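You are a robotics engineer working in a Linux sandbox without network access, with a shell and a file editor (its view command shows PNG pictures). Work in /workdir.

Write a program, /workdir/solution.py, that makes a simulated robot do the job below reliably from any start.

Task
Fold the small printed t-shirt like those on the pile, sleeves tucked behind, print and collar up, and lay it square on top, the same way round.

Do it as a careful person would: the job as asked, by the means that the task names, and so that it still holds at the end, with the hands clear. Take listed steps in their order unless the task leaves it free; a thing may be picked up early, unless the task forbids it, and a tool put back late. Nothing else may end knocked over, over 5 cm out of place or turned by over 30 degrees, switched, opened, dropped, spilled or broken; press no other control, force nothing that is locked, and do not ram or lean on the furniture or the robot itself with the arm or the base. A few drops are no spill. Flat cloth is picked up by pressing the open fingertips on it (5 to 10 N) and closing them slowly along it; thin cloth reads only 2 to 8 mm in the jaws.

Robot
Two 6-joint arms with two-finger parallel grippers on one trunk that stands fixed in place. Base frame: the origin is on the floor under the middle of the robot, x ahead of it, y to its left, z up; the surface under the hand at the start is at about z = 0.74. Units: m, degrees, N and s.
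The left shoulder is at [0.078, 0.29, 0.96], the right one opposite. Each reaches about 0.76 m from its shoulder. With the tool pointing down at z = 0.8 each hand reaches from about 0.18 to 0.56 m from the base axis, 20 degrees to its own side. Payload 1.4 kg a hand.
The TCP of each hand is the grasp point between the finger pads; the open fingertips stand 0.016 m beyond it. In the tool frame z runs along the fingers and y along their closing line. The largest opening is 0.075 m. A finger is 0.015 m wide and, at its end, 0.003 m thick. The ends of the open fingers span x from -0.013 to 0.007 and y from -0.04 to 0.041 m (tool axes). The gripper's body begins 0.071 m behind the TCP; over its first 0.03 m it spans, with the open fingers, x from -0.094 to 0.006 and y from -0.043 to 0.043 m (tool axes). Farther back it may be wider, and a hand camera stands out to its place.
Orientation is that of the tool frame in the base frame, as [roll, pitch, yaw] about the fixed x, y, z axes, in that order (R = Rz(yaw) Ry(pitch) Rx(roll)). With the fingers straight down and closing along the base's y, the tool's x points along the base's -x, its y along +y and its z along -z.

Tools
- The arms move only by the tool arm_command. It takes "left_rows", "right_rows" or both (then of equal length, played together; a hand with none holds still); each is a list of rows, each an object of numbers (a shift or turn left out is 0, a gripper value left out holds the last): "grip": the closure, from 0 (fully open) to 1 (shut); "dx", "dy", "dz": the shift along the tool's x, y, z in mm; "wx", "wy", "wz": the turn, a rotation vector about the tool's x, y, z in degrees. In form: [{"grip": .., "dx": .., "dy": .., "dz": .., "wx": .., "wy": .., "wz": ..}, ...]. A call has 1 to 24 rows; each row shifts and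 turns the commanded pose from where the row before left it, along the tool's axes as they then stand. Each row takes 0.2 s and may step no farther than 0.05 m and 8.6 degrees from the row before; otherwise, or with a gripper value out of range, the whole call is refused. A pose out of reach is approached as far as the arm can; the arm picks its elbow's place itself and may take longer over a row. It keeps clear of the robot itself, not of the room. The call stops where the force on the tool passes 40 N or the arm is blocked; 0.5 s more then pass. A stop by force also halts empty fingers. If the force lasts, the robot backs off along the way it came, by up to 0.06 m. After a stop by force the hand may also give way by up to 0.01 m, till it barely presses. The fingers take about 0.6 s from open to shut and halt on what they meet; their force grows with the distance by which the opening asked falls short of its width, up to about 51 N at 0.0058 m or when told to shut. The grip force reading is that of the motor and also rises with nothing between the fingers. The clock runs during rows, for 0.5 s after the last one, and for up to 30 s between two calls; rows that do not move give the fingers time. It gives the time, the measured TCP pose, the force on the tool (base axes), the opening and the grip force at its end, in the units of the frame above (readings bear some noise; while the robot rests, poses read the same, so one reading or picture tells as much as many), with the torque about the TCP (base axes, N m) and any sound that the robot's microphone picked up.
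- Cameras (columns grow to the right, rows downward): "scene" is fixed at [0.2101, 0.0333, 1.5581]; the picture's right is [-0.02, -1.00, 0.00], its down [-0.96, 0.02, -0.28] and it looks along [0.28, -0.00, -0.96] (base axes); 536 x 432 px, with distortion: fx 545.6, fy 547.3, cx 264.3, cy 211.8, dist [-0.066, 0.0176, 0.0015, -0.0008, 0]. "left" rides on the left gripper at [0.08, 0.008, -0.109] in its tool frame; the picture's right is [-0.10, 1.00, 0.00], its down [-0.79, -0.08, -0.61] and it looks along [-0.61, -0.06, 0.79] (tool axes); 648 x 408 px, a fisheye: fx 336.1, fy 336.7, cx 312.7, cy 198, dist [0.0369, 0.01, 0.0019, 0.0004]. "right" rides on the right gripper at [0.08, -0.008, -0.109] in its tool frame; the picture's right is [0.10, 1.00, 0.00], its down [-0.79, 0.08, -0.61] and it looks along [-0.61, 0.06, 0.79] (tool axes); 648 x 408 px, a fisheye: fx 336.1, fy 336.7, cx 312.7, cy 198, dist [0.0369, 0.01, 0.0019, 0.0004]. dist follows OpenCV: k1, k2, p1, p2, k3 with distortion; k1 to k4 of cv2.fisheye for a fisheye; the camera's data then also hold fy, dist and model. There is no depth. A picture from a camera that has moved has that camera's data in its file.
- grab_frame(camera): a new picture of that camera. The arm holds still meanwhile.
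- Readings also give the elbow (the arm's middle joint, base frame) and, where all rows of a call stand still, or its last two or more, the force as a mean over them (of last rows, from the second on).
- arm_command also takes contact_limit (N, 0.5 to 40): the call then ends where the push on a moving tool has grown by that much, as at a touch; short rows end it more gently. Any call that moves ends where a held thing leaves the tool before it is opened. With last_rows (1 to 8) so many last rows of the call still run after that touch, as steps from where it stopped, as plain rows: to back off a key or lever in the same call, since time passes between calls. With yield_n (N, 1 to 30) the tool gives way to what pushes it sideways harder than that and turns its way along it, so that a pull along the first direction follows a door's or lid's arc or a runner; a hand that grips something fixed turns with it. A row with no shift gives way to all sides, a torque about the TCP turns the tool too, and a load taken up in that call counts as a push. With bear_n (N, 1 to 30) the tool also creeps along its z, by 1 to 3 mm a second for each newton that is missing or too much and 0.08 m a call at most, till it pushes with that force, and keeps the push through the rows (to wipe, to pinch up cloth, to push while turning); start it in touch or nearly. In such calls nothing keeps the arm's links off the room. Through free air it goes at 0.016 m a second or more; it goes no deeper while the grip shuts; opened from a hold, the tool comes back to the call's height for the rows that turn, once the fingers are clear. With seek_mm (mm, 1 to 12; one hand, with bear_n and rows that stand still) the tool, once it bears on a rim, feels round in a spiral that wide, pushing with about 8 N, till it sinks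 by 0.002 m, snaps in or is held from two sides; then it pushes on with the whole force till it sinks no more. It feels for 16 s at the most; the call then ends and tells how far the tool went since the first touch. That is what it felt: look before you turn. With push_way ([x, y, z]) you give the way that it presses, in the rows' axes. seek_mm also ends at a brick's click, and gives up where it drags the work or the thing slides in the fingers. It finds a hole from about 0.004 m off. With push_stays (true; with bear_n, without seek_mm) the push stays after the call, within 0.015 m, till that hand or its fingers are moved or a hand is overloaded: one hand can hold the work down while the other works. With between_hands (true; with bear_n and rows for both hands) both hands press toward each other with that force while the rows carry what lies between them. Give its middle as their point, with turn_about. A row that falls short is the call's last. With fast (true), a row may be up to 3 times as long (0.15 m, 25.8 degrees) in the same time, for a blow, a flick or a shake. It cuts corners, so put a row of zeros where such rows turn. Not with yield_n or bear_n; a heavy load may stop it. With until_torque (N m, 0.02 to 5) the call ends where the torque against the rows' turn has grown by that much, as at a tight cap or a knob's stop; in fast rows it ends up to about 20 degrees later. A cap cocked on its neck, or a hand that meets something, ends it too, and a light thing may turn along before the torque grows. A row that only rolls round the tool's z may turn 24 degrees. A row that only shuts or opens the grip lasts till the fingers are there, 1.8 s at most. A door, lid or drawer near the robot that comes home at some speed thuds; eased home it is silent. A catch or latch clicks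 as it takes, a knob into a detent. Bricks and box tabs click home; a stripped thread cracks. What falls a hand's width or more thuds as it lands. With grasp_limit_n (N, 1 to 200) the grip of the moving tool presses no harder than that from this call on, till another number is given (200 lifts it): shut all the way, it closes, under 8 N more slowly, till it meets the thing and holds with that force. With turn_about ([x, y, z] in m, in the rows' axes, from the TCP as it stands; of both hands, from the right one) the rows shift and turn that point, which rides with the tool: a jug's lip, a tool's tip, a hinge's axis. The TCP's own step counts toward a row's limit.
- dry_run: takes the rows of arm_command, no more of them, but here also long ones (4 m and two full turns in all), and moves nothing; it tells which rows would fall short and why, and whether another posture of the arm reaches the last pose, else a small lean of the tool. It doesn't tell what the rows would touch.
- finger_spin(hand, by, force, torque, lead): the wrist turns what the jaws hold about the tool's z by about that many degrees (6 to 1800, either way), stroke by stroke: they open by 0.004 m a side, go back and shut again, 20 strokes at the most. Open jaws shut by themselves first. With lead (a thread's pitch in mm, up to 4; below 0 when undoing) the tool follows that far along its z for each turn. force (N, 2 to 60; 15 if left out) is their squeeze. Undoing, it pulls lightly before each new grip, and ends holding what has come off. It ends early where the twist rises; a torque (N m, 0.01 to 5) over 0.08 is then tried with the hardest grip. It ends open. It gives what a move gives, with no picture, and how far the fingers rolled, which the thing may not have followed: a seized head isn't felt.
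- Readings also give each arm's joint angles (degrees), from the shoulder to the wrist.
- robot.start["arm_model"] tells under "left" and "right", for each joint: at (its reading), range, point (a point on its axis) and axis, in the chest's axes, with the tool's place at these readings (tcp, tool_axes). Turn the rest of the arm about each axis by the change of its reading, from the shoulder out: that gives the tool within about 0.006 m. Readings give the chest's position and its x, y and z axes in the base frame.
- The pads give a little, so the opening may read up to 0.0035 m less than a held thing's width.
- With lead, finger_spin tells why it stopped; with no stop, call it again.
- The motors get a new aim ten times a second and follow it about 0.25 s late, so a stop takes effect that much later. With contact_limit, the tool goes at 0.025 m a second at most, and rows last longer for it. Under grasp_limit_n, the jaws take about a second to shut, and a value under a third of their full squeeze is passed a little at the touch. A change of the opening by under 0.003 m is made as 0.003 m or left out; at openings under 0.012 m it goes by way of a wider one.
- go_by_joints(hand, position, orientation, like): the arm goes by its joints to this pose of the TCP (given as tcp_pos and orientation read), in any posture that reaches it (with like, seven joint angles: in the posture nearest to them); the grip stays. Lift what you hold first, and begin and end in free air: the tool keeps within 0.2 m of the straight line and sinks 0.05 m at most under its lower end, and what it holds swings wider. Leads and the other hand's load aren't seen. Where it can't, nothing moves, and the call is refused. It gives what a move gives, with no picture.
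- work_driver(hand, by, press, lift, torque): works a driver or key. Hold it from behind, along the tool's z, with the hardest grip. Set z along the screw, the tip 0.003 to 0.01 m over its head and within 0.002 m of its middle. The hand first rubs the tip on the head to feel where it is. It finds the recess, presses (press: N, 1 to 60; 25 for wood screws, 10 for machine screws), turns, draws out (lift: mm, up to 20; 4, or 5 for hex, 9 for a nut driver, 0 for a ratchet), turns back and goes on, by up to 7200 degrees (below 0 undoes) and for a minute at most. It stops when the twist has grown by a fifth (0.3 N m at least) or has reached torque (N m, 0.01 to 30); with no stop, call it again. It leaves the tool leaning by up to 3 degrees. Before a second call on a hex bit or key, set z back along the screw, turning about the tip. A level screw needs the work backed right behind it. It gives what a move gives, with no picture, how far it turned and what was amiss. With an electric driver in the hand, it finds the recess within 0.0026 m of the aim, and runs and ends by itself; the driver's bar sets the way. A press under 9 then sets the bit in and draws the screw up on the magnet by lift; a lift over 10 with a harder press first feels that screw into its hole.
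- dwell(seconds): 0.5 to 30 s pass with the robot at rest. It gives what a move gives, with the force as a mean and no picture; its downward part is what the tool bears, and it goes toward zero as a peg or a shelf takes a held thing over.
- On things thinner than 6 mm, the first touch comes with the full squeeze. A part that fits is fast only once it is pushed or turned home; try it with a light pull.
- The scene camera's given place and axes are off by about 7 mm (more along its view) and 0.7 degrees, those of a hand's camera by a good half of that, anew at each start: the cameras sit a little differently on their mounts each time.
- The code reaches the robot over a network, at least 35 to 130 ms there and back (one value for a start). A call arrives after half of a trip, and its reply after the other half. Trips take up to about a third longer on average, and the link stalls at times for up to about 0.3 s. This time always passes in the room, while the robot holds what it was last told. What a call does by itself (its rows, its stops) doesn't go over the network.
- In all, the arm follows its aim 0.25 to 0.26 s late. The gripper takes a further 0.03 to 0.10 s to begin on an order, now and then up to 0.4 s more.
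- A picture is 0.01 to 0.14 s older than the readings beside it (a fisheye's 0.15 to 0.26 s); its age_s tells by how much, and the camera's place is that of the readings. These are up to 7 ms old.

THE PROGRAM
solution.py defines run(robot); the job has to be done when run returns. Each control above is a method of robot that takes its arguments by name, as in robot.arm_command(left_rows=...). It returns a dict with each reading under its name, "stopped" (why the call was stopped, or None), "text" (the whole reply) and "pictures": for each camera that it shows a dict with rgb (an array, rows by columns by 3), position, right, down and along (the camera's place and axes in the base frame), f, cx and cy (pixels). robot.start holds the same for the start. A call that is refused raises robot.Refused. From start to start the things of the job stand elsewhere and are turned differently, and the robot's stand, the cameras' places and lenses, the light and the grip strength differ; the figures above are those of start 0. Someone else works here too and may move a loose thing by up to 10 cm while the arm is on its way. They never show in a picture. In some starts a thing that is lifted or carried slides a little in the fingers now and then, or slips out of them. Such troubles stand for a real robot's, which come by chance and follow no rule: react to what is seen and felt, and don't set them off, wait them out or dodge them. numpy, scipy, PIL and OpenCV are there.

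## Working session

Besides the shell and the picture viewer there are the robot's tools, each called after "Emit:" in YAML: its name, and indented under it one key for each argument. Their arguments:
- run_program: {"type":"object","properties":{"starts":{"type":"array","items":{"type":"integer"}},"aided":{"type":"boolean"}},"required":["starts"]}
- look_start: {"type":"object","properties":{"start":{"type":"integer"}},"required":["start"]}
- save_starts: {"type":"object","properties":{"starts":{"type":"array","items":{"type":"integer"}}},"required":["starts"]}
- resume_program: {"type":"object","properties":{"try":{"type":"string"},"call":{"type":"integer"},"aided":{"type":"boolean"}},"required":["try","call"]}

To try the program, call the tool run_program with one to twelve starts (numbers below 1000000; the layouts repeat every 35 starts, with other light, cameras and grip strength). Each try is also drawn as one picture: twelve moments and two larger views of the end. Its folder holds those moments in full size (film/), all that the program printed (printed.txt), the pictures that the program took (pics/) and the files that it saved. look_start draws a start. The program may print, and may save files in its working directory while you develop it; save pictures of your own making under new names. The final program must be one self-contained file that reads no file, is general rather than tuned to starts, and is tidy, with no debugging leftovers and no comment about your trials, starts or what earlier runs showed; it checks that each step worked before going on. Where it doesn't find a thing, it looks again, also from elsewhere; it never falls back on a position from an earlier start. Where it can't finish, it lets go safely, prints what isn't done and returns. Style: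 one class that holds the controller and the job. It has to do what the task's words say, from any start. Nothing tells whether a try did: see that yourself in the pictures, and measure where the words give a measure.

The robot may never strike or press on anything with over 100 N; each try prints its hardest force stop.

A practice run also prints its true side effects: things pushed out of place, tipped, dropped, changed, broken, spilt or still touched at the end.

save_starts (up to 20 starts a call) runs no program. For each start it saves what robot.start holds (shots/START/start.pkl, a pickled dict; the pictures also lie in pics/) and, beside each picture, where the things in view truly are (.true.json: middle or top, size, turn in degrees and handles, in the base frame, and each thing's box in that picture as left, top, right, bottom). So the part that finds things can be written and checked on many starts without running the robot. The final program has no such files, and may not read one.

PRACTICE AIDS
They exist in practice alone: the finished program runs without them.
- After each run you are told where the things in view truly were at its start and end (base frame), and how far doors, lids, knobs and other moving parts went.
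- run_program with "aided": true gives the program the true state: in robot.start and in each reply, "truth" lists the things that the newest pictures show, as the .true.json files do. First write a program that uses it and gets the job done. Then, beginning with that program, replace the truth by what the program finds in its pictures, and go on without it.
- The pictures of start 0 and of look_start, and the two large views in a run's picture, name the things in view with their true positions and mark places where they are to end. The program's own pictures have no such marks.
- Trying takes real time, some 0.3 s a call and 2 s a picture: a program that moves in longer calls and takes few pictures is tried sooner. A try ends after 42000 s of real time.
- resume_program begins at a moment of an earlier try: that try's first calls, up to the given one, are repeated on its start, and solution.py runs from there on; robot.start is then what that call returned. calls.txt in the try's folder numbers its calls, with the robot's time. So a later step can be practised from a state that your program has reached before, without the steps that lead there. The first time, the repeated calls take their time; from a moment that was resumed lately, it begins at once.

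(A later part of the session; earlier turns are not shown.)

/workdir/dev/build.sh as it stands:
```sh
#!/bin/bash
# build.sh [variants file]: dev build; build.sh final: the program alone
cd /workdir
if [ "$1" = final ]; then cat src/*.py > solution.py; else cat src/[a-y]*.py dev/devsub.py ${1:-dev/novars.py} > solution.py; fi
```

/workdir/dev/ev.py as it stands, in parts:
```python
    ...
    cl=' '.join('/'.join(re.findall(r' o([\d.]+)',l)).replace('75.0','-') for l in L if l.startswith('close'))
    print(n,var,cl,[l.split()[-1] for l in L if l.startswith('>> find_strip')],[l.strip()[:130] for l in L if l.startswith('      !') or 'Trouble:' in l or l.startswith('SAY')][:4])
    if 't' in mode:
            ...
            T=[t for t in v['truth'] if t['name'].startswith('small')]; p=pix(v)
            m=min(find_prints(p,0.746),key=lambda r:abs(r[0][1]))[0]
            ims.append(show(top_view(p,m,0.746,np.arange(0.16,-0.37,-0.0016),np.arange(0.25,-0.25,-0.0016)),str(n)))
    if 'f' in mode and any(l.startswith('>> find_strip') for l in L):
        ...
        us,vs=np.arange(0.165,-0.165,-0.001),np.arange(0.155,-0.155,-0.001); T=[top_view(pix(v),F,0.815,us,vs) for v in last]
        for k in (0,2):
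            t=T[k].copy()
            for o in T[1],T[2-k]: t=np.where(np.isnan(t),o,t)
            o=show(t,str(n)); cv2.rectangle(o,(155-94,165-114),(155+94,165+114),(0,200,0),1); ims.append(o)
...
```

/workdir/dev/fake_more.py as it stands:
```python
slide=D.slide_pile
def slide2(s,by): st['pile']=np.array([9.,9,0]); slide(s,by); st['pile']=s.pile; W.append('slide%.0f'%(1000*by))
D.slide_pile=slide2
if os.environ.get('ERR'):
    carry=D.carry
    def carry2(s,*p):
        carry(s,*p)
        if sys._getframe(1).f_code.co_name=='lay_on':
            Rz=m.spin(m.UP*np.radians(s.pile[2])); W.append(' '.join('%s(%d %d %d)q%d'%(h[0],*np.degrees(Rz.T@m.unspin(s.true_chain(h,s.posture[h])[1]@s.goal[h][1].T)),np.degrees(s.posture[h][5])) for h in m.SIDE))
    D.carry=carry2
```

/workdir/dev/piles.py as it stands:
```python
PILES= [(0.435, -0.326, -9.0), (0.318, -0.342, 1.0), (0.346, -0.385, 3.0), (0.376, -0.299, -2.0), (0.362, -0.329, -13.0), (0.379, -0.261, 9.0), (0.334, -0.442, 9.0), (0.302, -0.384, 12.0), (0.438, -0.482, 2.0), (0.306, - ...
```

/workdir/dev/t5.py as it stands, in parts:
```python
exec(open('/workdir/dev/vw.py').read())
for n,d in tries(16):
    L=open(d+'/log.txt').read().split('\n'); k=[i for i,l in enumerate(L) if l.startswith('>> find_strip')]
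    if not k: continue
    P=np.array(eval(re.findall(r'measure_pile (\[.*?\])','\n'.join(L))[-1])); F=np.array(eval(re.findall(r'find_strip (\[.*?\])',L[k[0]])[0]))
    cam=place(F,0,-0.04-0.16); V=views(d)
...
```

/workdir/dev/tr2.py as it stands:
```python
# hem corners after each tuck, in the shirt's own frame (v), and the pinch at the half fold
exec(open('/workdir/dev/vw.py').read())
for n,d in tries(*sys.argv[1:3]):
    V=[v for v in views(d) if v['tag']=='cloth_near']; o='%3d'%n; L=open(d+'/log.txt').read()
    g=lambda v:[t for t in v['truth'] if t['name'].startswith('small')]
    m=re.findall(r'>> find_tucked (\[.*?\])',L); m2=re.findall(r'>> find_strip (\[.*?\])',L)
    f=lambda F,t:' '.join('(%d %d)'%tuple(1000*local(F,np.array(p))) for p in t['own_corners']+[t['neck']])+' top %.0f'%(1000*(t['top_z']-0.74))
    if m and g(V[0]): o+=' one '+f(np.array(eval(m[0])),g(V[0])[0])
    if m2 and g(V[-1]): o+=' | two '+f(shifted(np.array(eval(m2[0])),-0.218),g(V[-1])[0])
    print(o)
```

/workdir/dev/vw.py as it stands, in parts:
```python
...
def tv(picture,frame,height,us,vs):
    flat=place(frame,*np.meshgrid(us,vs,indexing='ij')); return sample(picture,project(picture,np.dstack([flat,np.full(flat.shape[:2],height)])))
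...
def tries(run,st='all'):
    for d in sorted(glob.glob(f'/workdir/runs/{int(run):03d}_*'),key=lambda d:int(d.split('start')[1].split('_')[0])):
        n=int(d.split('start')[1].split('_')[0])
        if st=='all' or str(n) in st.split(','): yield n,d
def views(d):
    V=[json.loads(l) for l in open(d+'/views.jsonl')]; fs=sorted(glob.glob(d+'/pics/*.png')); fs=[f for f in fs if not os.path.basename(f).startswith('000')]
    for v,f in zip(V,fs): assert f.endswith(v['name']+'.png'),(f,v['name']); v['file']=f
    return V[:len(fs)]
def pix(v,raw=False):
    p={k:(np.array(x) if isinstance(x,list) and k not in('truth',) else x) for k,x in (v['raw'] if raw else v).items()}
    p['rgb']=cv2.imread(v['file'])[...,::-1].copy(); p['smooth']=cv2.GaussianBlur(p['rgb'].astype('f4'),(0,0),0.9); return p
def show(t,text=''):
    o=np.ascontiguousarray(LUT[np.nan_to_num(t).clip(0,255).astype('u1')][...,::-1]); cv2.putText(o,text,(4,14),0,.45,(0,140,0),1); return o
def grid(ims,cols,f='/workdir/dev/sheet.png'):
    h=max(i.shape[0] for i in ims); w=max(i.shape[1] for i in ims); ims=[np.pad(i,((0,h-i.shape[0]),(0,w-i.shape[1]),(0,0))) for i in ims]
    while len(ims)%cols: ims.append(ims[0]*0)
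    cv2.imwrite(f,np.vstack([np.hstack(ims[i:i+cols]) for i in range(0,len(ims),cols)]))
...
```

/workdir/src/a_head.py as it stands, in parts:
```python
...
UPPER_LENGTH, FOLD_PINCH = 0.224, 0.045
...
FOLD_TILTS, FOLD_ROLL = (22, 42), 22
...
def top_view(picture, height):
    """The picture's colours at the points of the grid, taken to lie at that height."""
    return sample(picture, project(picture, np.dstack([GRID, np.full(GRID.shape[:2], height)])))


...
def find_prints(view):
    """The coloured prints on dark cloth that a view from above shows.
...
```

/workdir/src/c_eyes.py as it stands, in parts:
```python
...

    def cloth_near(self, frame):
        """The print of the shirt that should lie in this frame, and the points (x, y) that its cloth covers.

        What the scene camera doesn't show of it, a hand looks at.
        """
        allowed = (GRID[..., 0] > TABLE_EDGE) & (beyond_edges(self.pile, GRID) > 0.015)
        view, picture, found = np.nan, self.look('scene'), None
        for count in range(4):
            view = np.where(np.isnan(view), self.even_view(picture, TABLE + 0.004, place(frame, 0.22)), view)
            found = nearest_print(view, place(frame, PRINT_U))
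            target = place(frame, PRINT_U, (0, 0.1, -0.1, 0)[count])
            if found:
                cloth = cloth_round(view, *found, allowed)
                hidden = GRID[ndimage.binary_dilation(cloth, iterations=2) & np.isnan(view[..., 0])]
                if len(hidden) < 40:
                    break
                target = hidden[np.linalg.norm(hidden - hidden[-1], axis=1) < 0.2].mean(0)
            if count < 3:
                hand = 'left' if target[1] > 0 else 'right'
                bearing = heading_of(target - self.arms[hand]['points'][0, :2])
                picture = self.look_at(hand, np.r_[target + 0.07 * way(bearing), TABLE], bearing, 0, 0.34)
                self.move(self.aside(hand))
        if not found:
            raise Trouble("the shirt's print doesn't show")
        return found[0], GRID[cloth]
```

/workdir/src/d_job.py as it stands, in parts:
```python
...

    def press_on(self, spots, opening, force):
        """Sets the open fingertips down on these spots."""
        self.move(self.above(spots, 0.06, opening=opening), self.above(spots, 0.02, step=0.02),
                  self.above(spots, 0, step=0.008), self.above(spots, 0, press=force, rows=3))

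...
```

```bash
cd /workdir && cat > dev/v3.py <<'E'
B=dict(FOLD_PINCH=0.05,FOLD_ROLL=34); C=dict(FOLD_ROLL=34)
VARS={18:B,21:B,0:B,33:C,2:C,28:C}
E
dev/build.sh dev/v3.py && OMP_NUM_THREADS=1 python3 dev/fake.py 18 0 33 2 | cut -c1-200
python3 - <<'E'
s=open('/workdir/dev/ev.py').read()
s=s.replace("top_view(","tv(").replace("find_prints(p,0.746)","find_prints(top_view(p,0.746))").replace("[l.split()[-1] for l in L if l.startswith('>> find_strip')]","[l[l.rindex('['):].replace('.0','').replace(' ','') for l in L if l.startswith('>> find_strip')][-1:],[l[11:].replace(' ','') for l in L if l.startswith('>> inspect')]")
s=s.replace("for k in (0,2):","for k in ((0,2) if '2' in mode else (2,)):").replace("t=T[k].copy()\n            for o in T[1],T[2-k]: t=np.where(np.isnan(t),o,t)","t=T[k].copy()\n            for o in T[1],T[2-k]: t=np.where(np.isnan(t),o,t)")
open('/workdir/dev/ev.py','w').write(s)
E
```

```text
18 cpu 5 sim 134.5 lay_on@113 body-21; release@118 body-15
0 cpu 6 sim 169.4 tuck@66 pile6; release@70 pile6; slide60; slide-57
33 cpu 7 sim 172.9 slide100; slide-95
2 cpu 5 sim 144.9 pull23
```

Emit:
run_program:
  starts: [7,18,28,21,19,8,12,13,5,0,33,2]
  aided: true

```text
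start 7: the program ran to its end; ended at 167 s after 82 calls; force stops 0; side effects: none; picture: runs/017_start7/film.png
truly, at the start (base frame, m): small printed t-shirt middle [0.469, 0.03, 0.742], its own corners (two of the hem, then the upper outer ends) [[0.229, 0.185, 0.742], [0.246, -0.148, 0.742], [0.596, -0.216, 0.743], [0.571, 0.288, 0.743]], the middle of its top edge [0.672, 0.041, 0.742], 100% lying open; folded printed t-shirt middle [0.302, -0.384, 0.792], turned -78.0 degrees; folded printed t-shirt middle [0.309, -0.385, 0.771], turned -77.0 degrees; folded printed t-shirt middle [0.313, -0.378, 0.75], turned -79.0 degrees
truly, at the end (base frame, m): small printed t-shirt middle [0.291, -0.39, 0.819], its own corners (two of the hem, then the upper outer ends) [[0.346, -0.341, 0.823], [0.383, -0.414, 0.819], [0.321, -0.352, 0.825], [0.362, -0.406, 0.821]], the middle of its top edge [0.4, -0.378, 0.804], 25% lying open; folded printed t-shirt middle [0.302, -0.384, 0.792], turned -78.0 degrees; folded printed t-shirt middle [0.309, -0.385, 0.771], turned -77.0 degrees; folded printed t-shirt middle [0.313, -0.378, 0.75], turned -79.0 degrees; banded t-shirt roll middle [0.422, -0.598, 0.76], turned -89.0 degrees
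truly, parts that move: brown carton left bottom flap turns from 90 (shut) to 0 (open) degrees: 0 at the start, 0 to 0 on the way, 0 at the end; brown carton front bottom flap turns from 90 (shut) to 0 (open) degrees: 0 at the start, 0 to 0 on the way, 0 at the end; brown carton left wall turns from 90 (shut) to 0 (open) degrees: 2 at the start, 2 to 2 on the way, 2 at the end
Not done well: it isn't square with the pile
Not done well: it reaches out over the pile's edge

start 18: the program ran to its end; ended at 148 s after 79 calls; force stops 0; side effects: none; picture: runs/017_start18/film.png
truly, at the start (base frame, m): small printed t-shirt middle [0.43, 0.074, 0.742], its own corners (two of the hem, then the upper outer ends) [[0.222, 0.269, 0.742], [0.179, -0.061, 0.742], [0.511, -0.191, 0.743], [0.576, 0.31, 0.743]], the middle of its top edge [0.631, 0.048, 0.742], 100% lying open; folded printed t-shirt middle [0.288, -0.271, 0.792], turned -87.0 degrees; folded printed t-shirt middle [0.294, -0.275, 0.771], turned -86.0 degrees; folded printed t-shirt middle [0.299, -0.27, 0.75], turned -88.0 degrees
truly, at the end (base frame, m): small printed t-shirt middle [0.286, -0.27, 0.819], its own corners (two of the hem, then the upper outer ends) [[0.368, -0.259, 0.805], [0.376, -0.324, 0.809], [0.318, -0.269, 0.812], [0.366, -0.229, 0.811]], the middle of its top edge [0.395, -0.283, 0.804], 26% lying open; folded printed t-shirt middle [0.288, -0.271, 0.792], turned -87.0 degrees; folded printed t-shirt middle [0.294, -0.275, 0.771], turned -86.0 degrees; folded printed t-shirt middle [0.299, -0.27, 0.75], turned -88.0 degrees; banded t-shirt roll middle [0.422, -0.548, 0.76], turned -89.0 degrees; brown carton left bottom flap middle [0.43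, -0.73, 0.748], turned to 0.0 degrees (shut 90.0, open 0.0)
truly, parts that move: brown carton left bottom flap turns from 90 (shut) to 0 (open) degrees: 0 at the start, 0 to 0 on the way, 0 at the end
Not done well: it isn't square with the pile
Not done well: it reaches out over the pile's edge

start 28: the program ran to its end; ended at 159 s after 81 calls; force stops 0; side effects: none; picture: runs/017_start28/film.png
truly, at the start (base frame, m): small printed t-shirt middle [0.449, 0.111, 0.742], its own corners (two of the hem, then the upper outer ends) [[0.227, 0.29, 0.742], [0.209, -0.043, 0.742], [0.55, -0.147, 0.743], [0.577, 0.357, 0.743]], the middle of its top edge [0.652, 0.1, 0.742], 100% lying open; folded printed t-shirt middle [0.292, -0.339, 0.792], turned -85.0 degrees; folded printed t-shirt middle [0.298, -0.341, 0.771], turned -84.0 degrees; folded printed t-shirt middle [0.304, -0.337, 0.75], turned -87.0 degrees
truly, at the end (base frame, m): small printed t-shirt middle [0.277, -0.345, 0.821], its own corners (two of the hem, then the upper outer ends) [[0.357, -0.323, 0.82], [0.367, -0.395, 0.818], [0.316, -0.347, 0.823], [0.342, -0.339, 0.818]], the middle of its top edge [0.374, -0.344, 0.804], 25% lying open; folded printed t-shirt middle [0.292, -0.339, 0.792], turned -85.0 degrees; folded printed t-shirt middle [0.298, -0.341, 0.771], turned -84.0 degrees; folded printed t-shirt middle [0.304, -0.337, 0.75], turned -87.0 degrees; banded t-shirt roll middle [0.422, -0.548, 0.76], turned -89.0 degrees; brown carton left bottom flap middle [0.43, -0.73, 0.748], turned to 0.0 degrees (shut 90.0, open 0.0)
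truly, parts that move: brown carton left bottom flap turns from 90 (shut) to 0 (open) degrees: 0 at the start, 0 to 0 on the way, 0 at the end; brown carton front bottom flap turns from 90 (shut) to 0 (open) degrees: 0 at the start, 0 to 0 on the way, 0 at the end
Not done well: it reaches out over the pile's edge

start 21: the program ran to its end; ended at 212 s after 108 calls; force stops 0; side effects: none; picture: runs/017_start21/film.png
truly, at the start (base frame, m): small printed t-shirt middle [0.477, -0.022, 0.742], its own corners (two of the hem, then the upper outer ends) [[0.268, 0.172, 0.742], [0.227, -0.158, 0.742], [0.558, -0.285, 0.743], [0.622, 0.214, 0.743]], the middle of its top edge [0.678, -0.047, 0.742], 100% lying open; folded printed t-shirt middle [0.297, -0.36, 0.792], turned -88.0 degrees; folded printed t-shirt middle [0.304, -0.365, 0.771], turned -87.0 degrees; folded printed t-shirt middle [0.307, -0.361, 0.75], turned -90.0 degrees
truly, at the end (base frame, m): small printed t-shirt middle [0.282, -0.369, 0.818], its own corners (two of the hem, then the upper outer ends) [[0.367, -0.36, 0.805], [0.348, -0.378, 0.826], [0.371, -0.342, 0.812], [0.337, -0.403, 0.827]], the middle of its top edge [0.39, -0.373, 0.804], 27% lying open; folded printed t-shirt middle [0.297, -0.36, 0.792], turned -88.0 degrees; folded printed t-shirt middle [0.303, -0.365, 0.771], turned -87.0 degrees; folded printed t-shirt middle [0.307, -0.361, 0.75], turned -90.0 degrees; banded t-shirt roll middle [0.422, -0.648, 0.76], turned -89.0 degrees
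Not done well: it reaches out over the pile's edge

start 19: the program ran to its end; ended at 220 s after 100 calls; force stops 0; side effects: none; picture: runs/017_start19/film.png
truly, at the start (base frame, m): small printed t-shirt middle [0.522, -0.001, 0.742], its own corners (two of the hem, then the upper outer ends) [[0.3, 0.178, 0.742], [0.282, -0.155, 0.742], [0.623, -0.26, 0.743], [0.651, 0.244, 0.743]], the middle of its top edge [0.725, -0.013, 0.742], 100% lying open; folded printed t-shirt middle [0.371, -0.412, 0.792], turned -107.0 degrees; folded printed t-shirt middle [0.371, -0.423, 0.771], turned -106.0 degrees; folded printed t-shirt middle [0.378, -0.417, 0.75], turned -108.0 degrees
truly, at the end (base frame, m): small printed t-shirt middle [0.38, -0.402, 0.816], its own corners (two of the hem, then the upper outer ends) [[0.445, -0.406, 0.811], [0.419, -0.464, 0.804], [0.431, -0.506, 0.791], [0.453, -0.433, 0.811]], the middle of its top edge [0.494, -0.405, 0.805], 30% lying open; folded printed t-shirt middle [0.384, -0.393, 0.792], turned -106.0 degrees; folded printed t-shirt middle [0.386, -0.398, 0.771], turned -106.0 degrees; folded printed t-shirt middle [0.39, -0.399, 0.75], turned -106.0 degrees; banded t-shirt roll middle [0.472, -0.648, 0.76], turned -89.0 degrees
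truly, parts that move: brown carton left bottom flap turns from 90 (shut) to 0 (open) degrees: 0 at the start, 0 to 0 on the way, 0 at the end; brown carton front bottom flap turns from 90 (shut) to 0 (open) degrees: 0 at the start, 0 to 0 on the way, 0 at the end; brown carton left wall turns from 90 (shut) to 0 (open) degrees: 2 at the start, 2 to 2 on the way, 2 at the end; brown carton left top flap turns from 90 (shut) to 0 (open) degrees: 0 at the start, 0 to 0 on the way, 0 at the end

start 8: the program ran to its end; ended at 215 s after 100 calls; force stops 0; side effects: none; picture: runs/017_start8/film.png
truly, at the start (base frame, m): small printed t-shirt middle [0.445, -0.07, 0.742], its own corners (two of the hem, then the upper outer ends) [[0.204, 0.082, 0.742], [0.225, -0.25, 0.742], [0.575, -0.314, 0.743], [0.544, 0.189, 0.743]], the middle of its top edge [0.648, -0.057, 0.742], 100% lying open; folded printed t-shirt middle [0.438, -0.482, 0.792], turned -88.0 degrees; folded printed t-shirt middle [0.445, -0.487, 0.771], turned -87.0 degrees; folded printed t-shirt middle [0.448, -0.483, 0.75], turned -90.0 degrees
truly, at the end (base frame, m): small printed t-shirt middle [0.441, -0.456, 0.811], its own corners (two of the hem, then the upper outer ends) [[0.523, -0.393, 0.804], [0.526, -0.473, 0.807], [0.499, -0.435, 0.807], [0.521, -0.344, 0.752]], the middle of its top edge [0.539, -0.467, 0.804], 28% lying open; folded printed t-shirt middle [0.444, -0.469, 0.792], turned -87.0 degrees; folded printed t-shirt middle [0.45, -0.464, 0.771], turned -86.0 degrees; folded printed t-shirt middle [0.454, -0.462, 0.75], turned -87.0 degrees; banded t-shirt roll middle [0.422, -0.698, 0.76], turned -89.0 degrees
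truly, parts that move: brown carton left bottom flap turns from 90 (shut) to 0 (open) degrees: 0 at the start, 0 to 0 on the way, 0 at the end; brown carton left wall turns from 90 (shut) to 0 (open) degrees: 2 at the start, 2 to 2 on the way, 2 at the end; brown carton front bottom flap turns from 90 (shut) to 0 (open) degrees: 0 at the start, 0 to 0 on the way, 0 at the end; brown carton left top flap turns from 90 (shut) to 0 (open) degrees: 0 at the start, 0 to 0 on the way, 0 at the end; brown carton front top flap turns from 90 (shut) to 0 (open) degrees: 0 at the start, 0 to 0 on the way, 0 at the end

start 12: the program ran to its end; ended at 181 s after 85 calls; force stops 0; side effects: none; picture: runs/017_start12/film.png
truly, at the start (base frame, m): small printed t-shirt middle [0.424, 0.01, 0.742], its own corners (two of the hem, then the upper outer ends) [[0.201, 0.187, 0.742], [0.185, -0.145, 0.742], [0.526, -0.248, 0.743], [0.551, 0.256, 0.743]], the middle of its top edge [0.627, 0.0, 0.742], 100% lying open; folded printed t-shirt middle [0.345, -0.372, 0.792], turned -77.0 degrees; folded printed t-shirt middle [0.352, -0.374, 0.771], turned -76.0 degrees; folded printed t-shirt middle [0.356, -0.366, 0.75], turned -79.0 degrees
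truly, at the end (base frame, m): small printed t-shirt middle [0.336, -0.381, 0.818], its own corners (two of the hem, then the upper outer ends) [[0.42, -0.396, 0.813], [0.436, -0.419, 0.813], [0.353, -0.397, 0.82], [0.407, -0.358, 0.819]], the middle of its top edge [0.432, -0.36, 0.806], 23% lying open; folded printed t-shirt middle [0.345, -0.372, 0.792], turned -77.0 degrees; folded printed t-shirt middle [0.352, -0.374, 0.771], turned -76.0 degrees; folded printed t-shirt middle [0.356, -0.366, 0.75], turned -79.0 degrees; banded t-shirt roll middle [0.422, -0.598, 0.76], turned -89.0 degrees
truly, parts that move: brown carton left bottom flap turns from 90 (shut) to 0 (open) degrees: 0 at the start, 0 to 0 on the way, 0 at the end; brown carton front bottom flap turns from 90 (shut) to 0 (open) degrees: 0 at the start, 0 to 0 on the way, 0 at the end; brown carton left wall turns from 90 (shut) to 0 (open) degrees: 2 at the start, 2 to 2 on the way, 2 at the end

start 13: the program ran to its end; ended at 199 s after 100 calls; force stops 0; side effects: none; picture: runs/017_start13/film.png
truly, at the start (base frame, m): small printed t-shirt middle [0.478, 0.087, 0.742], its own corners (two of the hem, then the upper outer ends) [[0.239, 0.243, 0.742], [0.254, -0.09, 0.742], [0.604, -0.16, 0.743], [0.581, 0.344, 0.743]], the middle of its top edge [0.681, 0.096, 0.742], 100% lying open; folded printed t-shirt middle [0.378, -0.337, 0.792], turned -80.0 degrees; folded printed t-shirt middle [0.384, -0.338, 0.771], turned -78.0 degrees; folded printed t-shirt middle [0.389, -0.331, 0.75], turned -81.0 degrees
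truly, at the end (base frame, m): small printed t-shirt middle [0.363, -0.337, 0.818], its own corners (two of the hem, then the upper outer ends) [[0.45, -0.298, 0.814], [0.473, -0.365, 0.818], [0.392, -0.354, 0.811], [0.444, -0.33, 0.832]], the middle of its top edge [0.461, -0.345, 0.822], 26% lying open; folded printed t-shirt middle [0.378, -0.337, 0.792], turned -80.0 degrees; folded printed t-shirt middle [0.384, -0.338, 0.771], turned -78.0 degrees; folded printed t-shirt middle [0.389, -0.331, 0.75], turned -81.0 degrees; banded t-shirt roll middle [0.472, -0.548, 0.76], turned -89.0 degrees
truly, parts that move: brown carton left bottom flap turns from 90 (shut) to 0 (open) degrees: 0 at the start, 0 to 0 on the way, 0 at the end; brown carton front bottom flap turns from 90 (shut) to 0 (open) degrees: 0 at the start, 0 to 0 on the way, 0 at the end; brown carton left wall turns from 90 (shut) to 0 (open) degrees: 2 at the start, 2 to 2 on the way, 2 at the end

start 5: the program ran to its end; ended at 150 s after 79 calls; force stops 0; side effects: none; picture: runs/017_start5/film.png
truly, at the start (base frame, m): small printed t-shirt middle [0.455, 0.147, 0.742], its own corners (two of the hem, then the upper outer ends) [[0.23, 0.322, 0.742], [0.217, -0.011, 0.742], [0.56, -0.11, 0.743], [0.579, 0.395, 0.743]], the middle of its top edge [0.658, 0.139, 0.742], 100% lying open; folded printed t-shirt middle [0.379, -0.261, 0.792], turned -81.0 degrees; folded printed t-shirt middle [0.386, -0.262, 0.771], turned -80.0 degrees; folded printed t-shirt middle [0.39, -0.255, 0.75], turned -83.0 degrees
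truly, at the end (base frame, m): small printed t-shirt middle [0.366, -0.259, 0.821], its own corners (two of the hem, then the upper outer ends) [[0.445, -0.222, 0.813], [0.466, -0.278, 0.811], [0.393, -0.255, 0.826], [0.413, -0.244, 0.82]], the middle of its top edge [0.464, -0.242, 0.804], 25% lying open; folded printed t-shirt middle [0.379, -0.261, 0.792], turned -81.0 degrees; folded printed t-shirt middle [0.386, -0.262, 0.771], turned -80.0 degrees; folded printed t-shirt middle [0.39, -0.255, 0.75], turned -83.0 degrees; banded t-shirt roll middle [0.472, -0.498, 0.76], turned -89.0 degrees; brown carton left bottom flap middle [0.48, -0.68, 0.748], turned to 0.0 degrees (shut 90.0, open 0.0); brown carton front bottom flap middle [0.476, -0.71, 0.742], turned to 0.0 degrees (shut 90.0, open 0.0)
truly, parts that move: brown carton left bottom flap turns from 90 (shut) to 0 (open) degrees: 0 at the start, 0 to 0 on the way, 0 at the end; brown carton front bottom flap turns from 90 (shut) to 0 (open) degrees: 0 at the start, 0 to 0 on the way, 0 at the end; brown carton left wall turns from 90 (shut) to 0 (open) degrees: 2 at the start, 2 to 2 on the way, 2 at the end

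start 0: the program ran to its end; ended at 186 s after 91 calls; force stops 0; side effects: none; picture: runs/017_start0/film.png
truly, at the start (base frame, m): small printed t-shirt middle [0.454, 0.096, 0.742], its own corners (two of the hem, then the upper outer ends) [[0.226, 0.268, 0.742], [0.219, -0.065, 0.742], [0.563, -0.159, 0.743], [0.574, 0.346, 0.743]], the middle of its top edge [0.657, 0.092, 0.742], 100% lying open; folded printed t-shirt middle [0.435, -0.326, 0.792], turned -99.0 degrees; folded printed t-shirt middle [0.438, -0.339, 0.771], turned -98.0 degrees; folded printed t-shirt middle [0.444, -0.335, 0.75], turned -101.0 degrees
truly, at the end (base frame, m): small printed t-shirt middle [0.442, -0.31, 0.818], its own corners (two of the hem, then the upper outer ends) [[0.513, -0.305, 0.807], [0.478, -0.367, 0.804], [0.528, -0.346, 0.81], [0.517, -0.318, 0.81]], the middle of its top edge [0.552, -0.318, 0.81], 29% lying open; folded printed t-shirt middle [0.441, -0.303, 0.792], turned -100.0 degrees; folded printed t-shirt middle [0.442, -0.313, 0.771], turned -98.0 degrees; folded printed t-shirt middle [0.448, -0.313, 0.75], turned -99.0 degrees; banded t-shirt roll middle [0.472, -0.548, 0.76], turned -89.0 degrees
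truly, parts that move: brown carton left bottom flap turns from 90 (shut) to 0 (open) degrees: 0 at the start, 0 to 0 on the way, 0 at the end; brown carton left wall turns from 90 (shut) to 0 (open) degrees: 2 at the start, 2 to 2 on the way, 2 at the end; brown carton front bottom flap turns from 90 (shut) to 0 (open) degrees: 0 at the start, 0 to 0 on the way, 0 at the end; brown carton left top flap turns from 90 (shut) to 0 (open) degrees: 0 at the start, 0 to 0 on the way, 0 at the end; brown carton front top flap turns from 90 (shut) to 0 (open) degrees: 0 at the start, 0 to 0 on the way, 0 at the end

start 33: the program ran to its end; ended at 204 s after 97 calls; force stops 0; side effects: none; picture: runs/017_start33/film.png
truly, at the start (base frame, m): small printed t-shirt middle [0.428, -0.054, 0.742], its own corners (two of the hem, then the upper outer ends) [[0.191, 0.105, 0.742], [0.202, -0.228, 0.742], [0.551, -0.302, 0.742], [0.534, 0.202, 0.743]], the middle of its top edge [0.631, -0.047, 0.742], 100% lying open; folded printed t-shirt middle [0.319, -0.464, 0.792], turned -94.0 degrees; folded printed t-shirt middle [0.322, -0.474, 0.771], turned -93.0 degrees; folded printed t-shirt middle [0.328, -0.47, 0.75], turned -96.0 degrees
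truly, at the end (base frame, m): small printed t-shirt middle [0.311, -0.452, 0.821], its own corners (two of the hem, then the upper outer ends) [[0.392, -0.447, 0.811], [0.382, -0.471, 0.817], [0.386, -0.428, 0.83], [0.339, -0.429, 0.838]], the middle of its top edge [0.429, -0.456, 0.82], 25% lying open; folded printed t-shirt middle [0.327, -0.452, 0.792], turned -96.0 degrees; folded printed t-shirt middle [0.33, -0.457, 0.771], turned -96.0 degrees; folded printed t-shirt middle [0.332, -0.457, 0.75], turned -96.0 degrees; banded t-shirt roll middle [0.422, -0.698, 0.76], turned -89.0 degrees
truly, parts that move: brown carton left bottom flap turns from 90 (shut) to 0 (open) degrees: 0 at the start, 0 to 0 on the way, 0 at the end; brown carton front bottom flap turns from 90 (shut) to 0 (open) degrees: 0 at the start, 0 to 0 on the way, 0 at the end; brown carton left wall turns from 90 (shut) to 0 (open) degrees: 2 at the start, 2 to 2 on the way, 2 at the end; brown carton left top flap turns from 90 (shut) to 0 (open) degrees: 0 at the start, 0 to 0 on the way, 0 at the end; brown carton front top flap turns from 90 (shut) to 0 (open) degrees: 0 at the start, 0 to 0 on the way, 0 at the end

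start 2: the program ran to its end; ended at 172 s after 87 calls; force stops 0; side effects: none; picture: runs/017_start2/film.png
truly, at the start (base frame, m): small printed t-shirt middle [0.513, 0.005, 0.742], its own corners (two of the hem, then the upper outer ends) [[0.289, 0.182, 0.742], [0.274, -0.151, 0.742], [0.616, -0.252, 0.743], [0.639, 0.252, 0.743]], the middle of its top edge [0.716, -0.004, 0.742], 100% lying open; folded printed t-shirt middle [0.346, -0.385, 0.792], turned -87.0 degrees; folded printed t-shirt middle [0.353, -0.388, 0.771], turned -86.0 degrees; folded printed t-shirt middle [0.358, -0.384, 0.75], turned -89.0 degrees
truly, at the end (base frame, m): small printed t-shirt middle [0.325, -0.387, 0.82], its own corners (two of the hem, then the upper outer ends) [[0.388, -0.381, 0.808], [0.409, -0.43, 0.814], [0.338, -0.369, 0.825], [0.411, -0.421, 0.815]], the middle of its top edge [0.433, -0.402, 0.806], 26% lying open; folded printed t-shirt middle [0.346, -0.384, 0.792], turned -87.0 degrees; folded printed t-shirt middle [0.353, -0.388, 0.771], turned -86.0 degrees; folded printed t-shirt middle [0.358, -0.384, 0.75], turned -89.0 degrees; banded t-shirt roll middle [0.422, -0.598, 0.76], turned -89.0 degrees
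truly, parts that move: brown carton left bottom flap turns from 90 (shut) to 0 (open) degrees: 0 at the start, 0 to 0 on the way, 0 at the end; brown carton front bottom flap turns from 90 (shut) to 0 (open) degrees: 0 at the start, 0 to 0 on the way, 0 at the end; brown carton left wall turns from 90 (shut) to 0 (open) degrees: 2 at the start, 2 to 2 on the way, 2 at the end
Not done well: it isn't square with the pile
```

```bash
cd /workdir && python3 dev/ev.py 17 all f; python3 dev/tr2.py 17 all | cut -c1-170
```

```text
0 {FOLD:0.05,FOLD_ROLL:34} 3.0/3.4 3.0/3.4 5.3/3.4 ['[161,160,162,166,151,138]'] ['[][0.0121,0.0067,-3.7229,0.0083]'] []
2 {FOLD_ROLL:34} 2.9/74.9 2.9/3.2 3.8/3.5 5.8/6.1 ['[173,170,166,163,162,160]'] ['["itisn\'tsquarewiththepile"][-0.0064,-0.0003,-12.9637,0.0154]'] []
5 {} 3.4/3.1 2.9/3.6 5.7/5.2 ['[166,165,164,163,161,163]'] ['[][-0.0004,0.0048,-0.149,-0.0009]'] []
7 {} 3.2/75.1 3.0/3.8 3.0/3.5 5.4/5.7 ['[160,161,161,161,158,158]'] ['["itisn\'tsquarewiththepile","itreachesoutoverthepile\'sedge"][0.005,-0.0055,-12.811,0.0959]'] ["! left hand OOR: row 18 (row 18: the arm would meet the robot's body; short by 0.009 m and 3.0 degrees)"]
8 {} -/3.2 4.0/2.9 3.4/3.2 3.2/5.7 ['[163,164,162,160,161,161]'] ['[][0.0015,-0.0236,-2.7235,0.0086]'] []
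12 {} 3.7/75.1 3.3/4.1 3.0/75.1 3.0/3.7 5.6/5.2 ['[139,146,152,155,156,159]'] ['[][0.0016,0.0011,-10.7638,-0.0016]'] []
13 {} 3.0/- 3.0/3.2 3.0/3.0 5.3/5.5 ['[174,177,179,180,162,196]'] ['[][-0.0144,-0.011,-10.6099,-0.001]'] []
18 {FOLD:0.05,FOLD_ROLL:34} 3.1/3.1 3.1/3.1 4.8/5.9 ['[152,209,184,165,164,166]'] ['["itisn\'tsquarewiththepile","itreachesoutoverthepile\'sedge"][0.0092,-0.0065,-14.7685,0.3201]'] ["! left hand OOR: row 18 (row 18: the arm would meet the robot's body; short by 0.007 m and 3.0 degrees)"]
19 {} 2.8/- 2.8/3.4 3.2/3.4 5.6/2.8 ['[163,167,167,160,152,162]'] ['[][0.0113,0.0181,-1.2188,0.0079]'] []
21 {FOLD:0.05,FOLD_ROLL:34} 74.9/3.2 3.2/2.9 74.9/3.6 3.2/3.6 4.3/4.3 ['[150,154,161,164,169,180]'] ['["itreachesoutoverthepile\'sedge"][-0.0017,-0.0123,-5.875,0.0408]'] []
28 {FOLD_ROLL:34} 2.9/2.6 3.1/3.1 6.0/5.0 ['[166,166,167,168,168,168]'] ['["itreachesoutoverthepile\'sedge"][-0.0037,-0.0031,-8.1754,0.0658]'] []
33 {FOLD_ROLL:34} -/3.1 3.5/2.9 3.2/4.9 5.2/4.6 ['[154,160,160,161,164,162]'] ['[][0.0067,0.0013,-0.7603,-0.002]'] []
  0 one (-4 166) (-6 -2) (324 83) (345 251) (421 0) top 19 | two (220 12) (213 -19) (549 -9) (556 16) (639 4) top 29
  2 one (-1 166) (-6 -11) (313 57) (343 247) (425 -2) top 25 | two (222 -1) (217 -37) (530 -11) (564 -12) (645 4) top 29
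  5 one (0 170) (-1 5) (326 70) (346 255) (427 3) top 21 | two (219 12) (221 -20) (546 -14) (556 3) (643 11) top 30
  7 one (-1 166) (-4 -2) (325 75) (342 249) (426 4) top 30 | two (217 8) (220 -10) (548 2) (558 -10) (643 8) top 28
  8 one (-6 -7) (1 -164) (350 -251) (322 -65) (429 2) top 22 | two (214 24) (225 -8) (564 -27) (537 19) (641 -7) top 32
 12 one (-2 165) (-7 9) (322 87) (349 254) (414 0) top 25 | two (241 -40) (213 -27) (544 -24) (583 32) (640 5) top 32
 13 one (0 165) (-9 -25) (315 41) (347 232) (416 -20) top 34 | two (212 21) (198 -29) (517 -19) (550 -2) (627 -20) top 28
 18 one (-2 163) (-7 8) (328 89) (350 252) (417 -1) top 31 | two (227 -5) (216 -10) (549 9) (570 46) (642 -2) top 31
 19 one (-1 171) (-7 -6) (322 74) (342 254) (425 5) top 20 | two (216 7) (215 -28) (539 -25) (566 16) (640 11) top 30
 21 one (1 -10) (17 -189) (368 -253) (338 -65) (434 5) top 23 | two (214 17) (236 16) (582 18) (556 -63) (642 -7) top 25
 28 one (-2 166) (0 -15) (322 46) (347 248) (425 -4) top 23 | two (214 6) (217 -31) (526 7) (547 27) (638 11) top 29
 33 one (-10 -24) (0 -163) (348 -250) (313 -74) (424 2) top 28 | two (214 24) (253 3) (577 -17) (536 20) (646 3) top 32
```

View /workdir/dev/sheet.png

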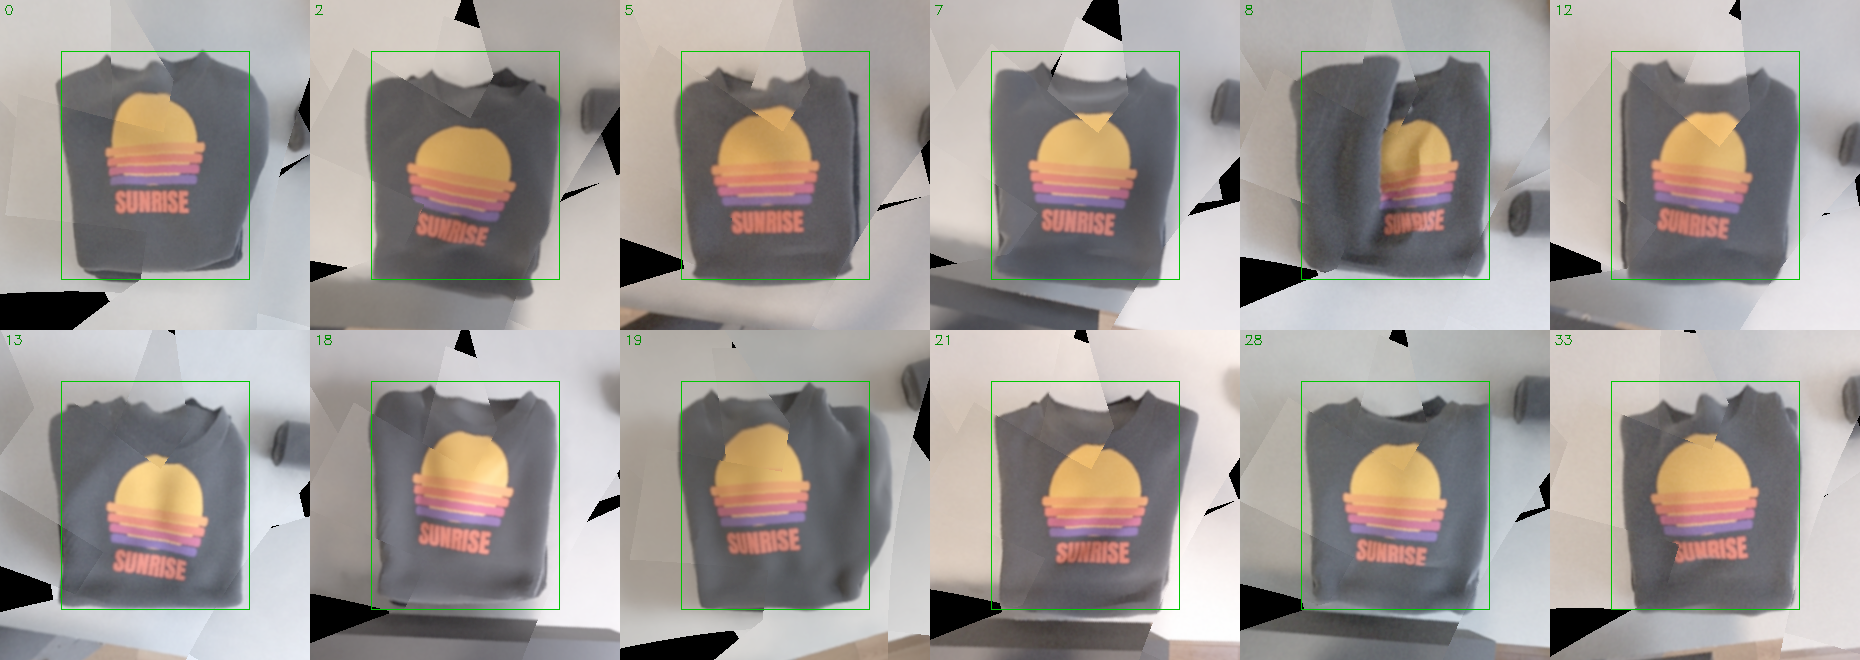

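```bash
cd /workdir && python3 - <<'E'
exec(open('/workdir/dev/vw.py').read())
ims=[]
for n,d in tries(17):
    L=open(d+'/log.txt').read().split('\n'); k=[i for i,l in enumerate(L) if l.startswith('>> find_strip')][-1]
    F=np.array(eval(re.findall(r'find_strip (\[.*?\])',L[k])[0]))
    print(n,F,*[re.sub(r'\| [-\d. ]*e','|',l[20:]) for l in L[k:] if l.startswith(('press_on','close'))])
    V=[v for v in views(d) if v['tag']=='cloth_near' and v['name']=='scene']
    T=np.array(eval(re.findall(r'find_tucked (\[.*?\])','\n'.join(L))[0]))
    a=tv(pix(V[0]),T,0.746,np.arange(0.49,-0.04,-0.0015),np.arange(0.27,-0.12,-0.0015)*(1 if T[2]<0 else -1)); b=tv(pix(V[-1]),F,0.746,np.arange(0.49,-0.04,-0.0015),np.arange(0.13,-0.13,-0.0015))
    t=np.hstack([a,b]); t=np.clip(t*2.2,0,255); ims.append(show(t,str(n)))
grid(ims,4)
E
```

```text
0 [  0.233   0.022 -19.571] =1101 n11 |(0 -2 10) Fz11 o47.7 |(-1 -1 7) Fz15 o47.5 =1187 n1 |(-2 -3 10) Fz14 o5.3 |(-9 1 6) Fz14 o3.4
2 [  0.241   0.002 -21.941] =1366 n11 |(0 -2 7) Fz10 o47.7 |(1 2 0) Fz7 o48.0 =1457 n1 |(-2 -2 7) Fz12 o5.8 |(-1 2 1) Fz12 o6.1
5 [  0.23    0.048 -19.07 ] =1037 n11 |(4 0 5) Fz11 o47.6 |(2 -3 2) Fz9 o47.3 =1114 n1 |(1 0 4) Fz11 o5.7 |(-2 -2 1) Fz11 o5.2
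7 [  0.228  -0.013 -19.325] =1320 n11 |(0 -1 8) Fz9 o48.3 |(0 0 2) Fz9 o47.8 =1401 n1 |(1 -2 9) Fz11 o5.4 |(-2 0 1) Fz15 o5.7
8 [ 0.235 -0.017 18.773] =1351 n11 |(0 2 1) Fz9 o48.3 |(3 3 4) Fz10 o47.7 =1431 n1 |(-2 2 0) Fz13 o3.2 |(-1 1 4) Fz10 o5.7
12 [  0.227  -0.014 -18.719] =1808 n11 |(-1 -3 8) Fz11 o47.7 |(1 -1 5) Fz11 o47.7 =1851 n1 |(-2 -3 8) Fz12 o5.6 |(0 -1 5) Fz14 o5.2
13 [  0.246   0.007 -14.011] =1433 n11 |(-1 -2 9) Fz10 o48.0 |(1 -1 2) Fz7 o48.0 =1520 n1 |(-2 -2 9) Fz13 o5.3 |(-3 -2 1) Fz11 o5.5
18 [  0.223  -0.001 -15.377] =1149 n11 |(1 -1 5) Fz9 o47.6 |(-1 2 2) Fz8 o47.9 =1251 n1 |(-3 0 5) Fz10 o4.8 |(-3 2 2) Fz13 o5.9
19 [  0.239  -0.008 -19.798] =1499 n11 |(-1 -2 6) Fz9 o47.4 |(-1 0 6) Fz13 o48.0 =1581 n1 |(-5 0 5) Fz11 o5.6 |(-10 0 3) Fz14 o2.8
21 [ 0.232  0.043 17.893] =1609 n11 |(1 0 4) Fz12 o47.9 |(0 2 7) Fz11 o47.9 =1666 n1 |(-1 -1 4) Fz12 o4.3 |(-2 1 7) Fz13 o4.3
28 [  0.235   0.027 -18.298] =1101 n11 |(2 -2 11) Fz12 o47.8 |(1 0 2) Fz7 o47.5 =1205 n1 |(0 -2 11) Fz12 o6.0 |(-1 -2 2) Fz10 o5.0
33 [ 0.224 -0.017 16.363] =1369 n11 |(6 0 10) Fz14 o48.3 |(1 4 4) Fz9 o48.2 =1458 n1 |(5 -1 10) Fz13 o5.2 |(0 2 4) Fz11 o4.6
```

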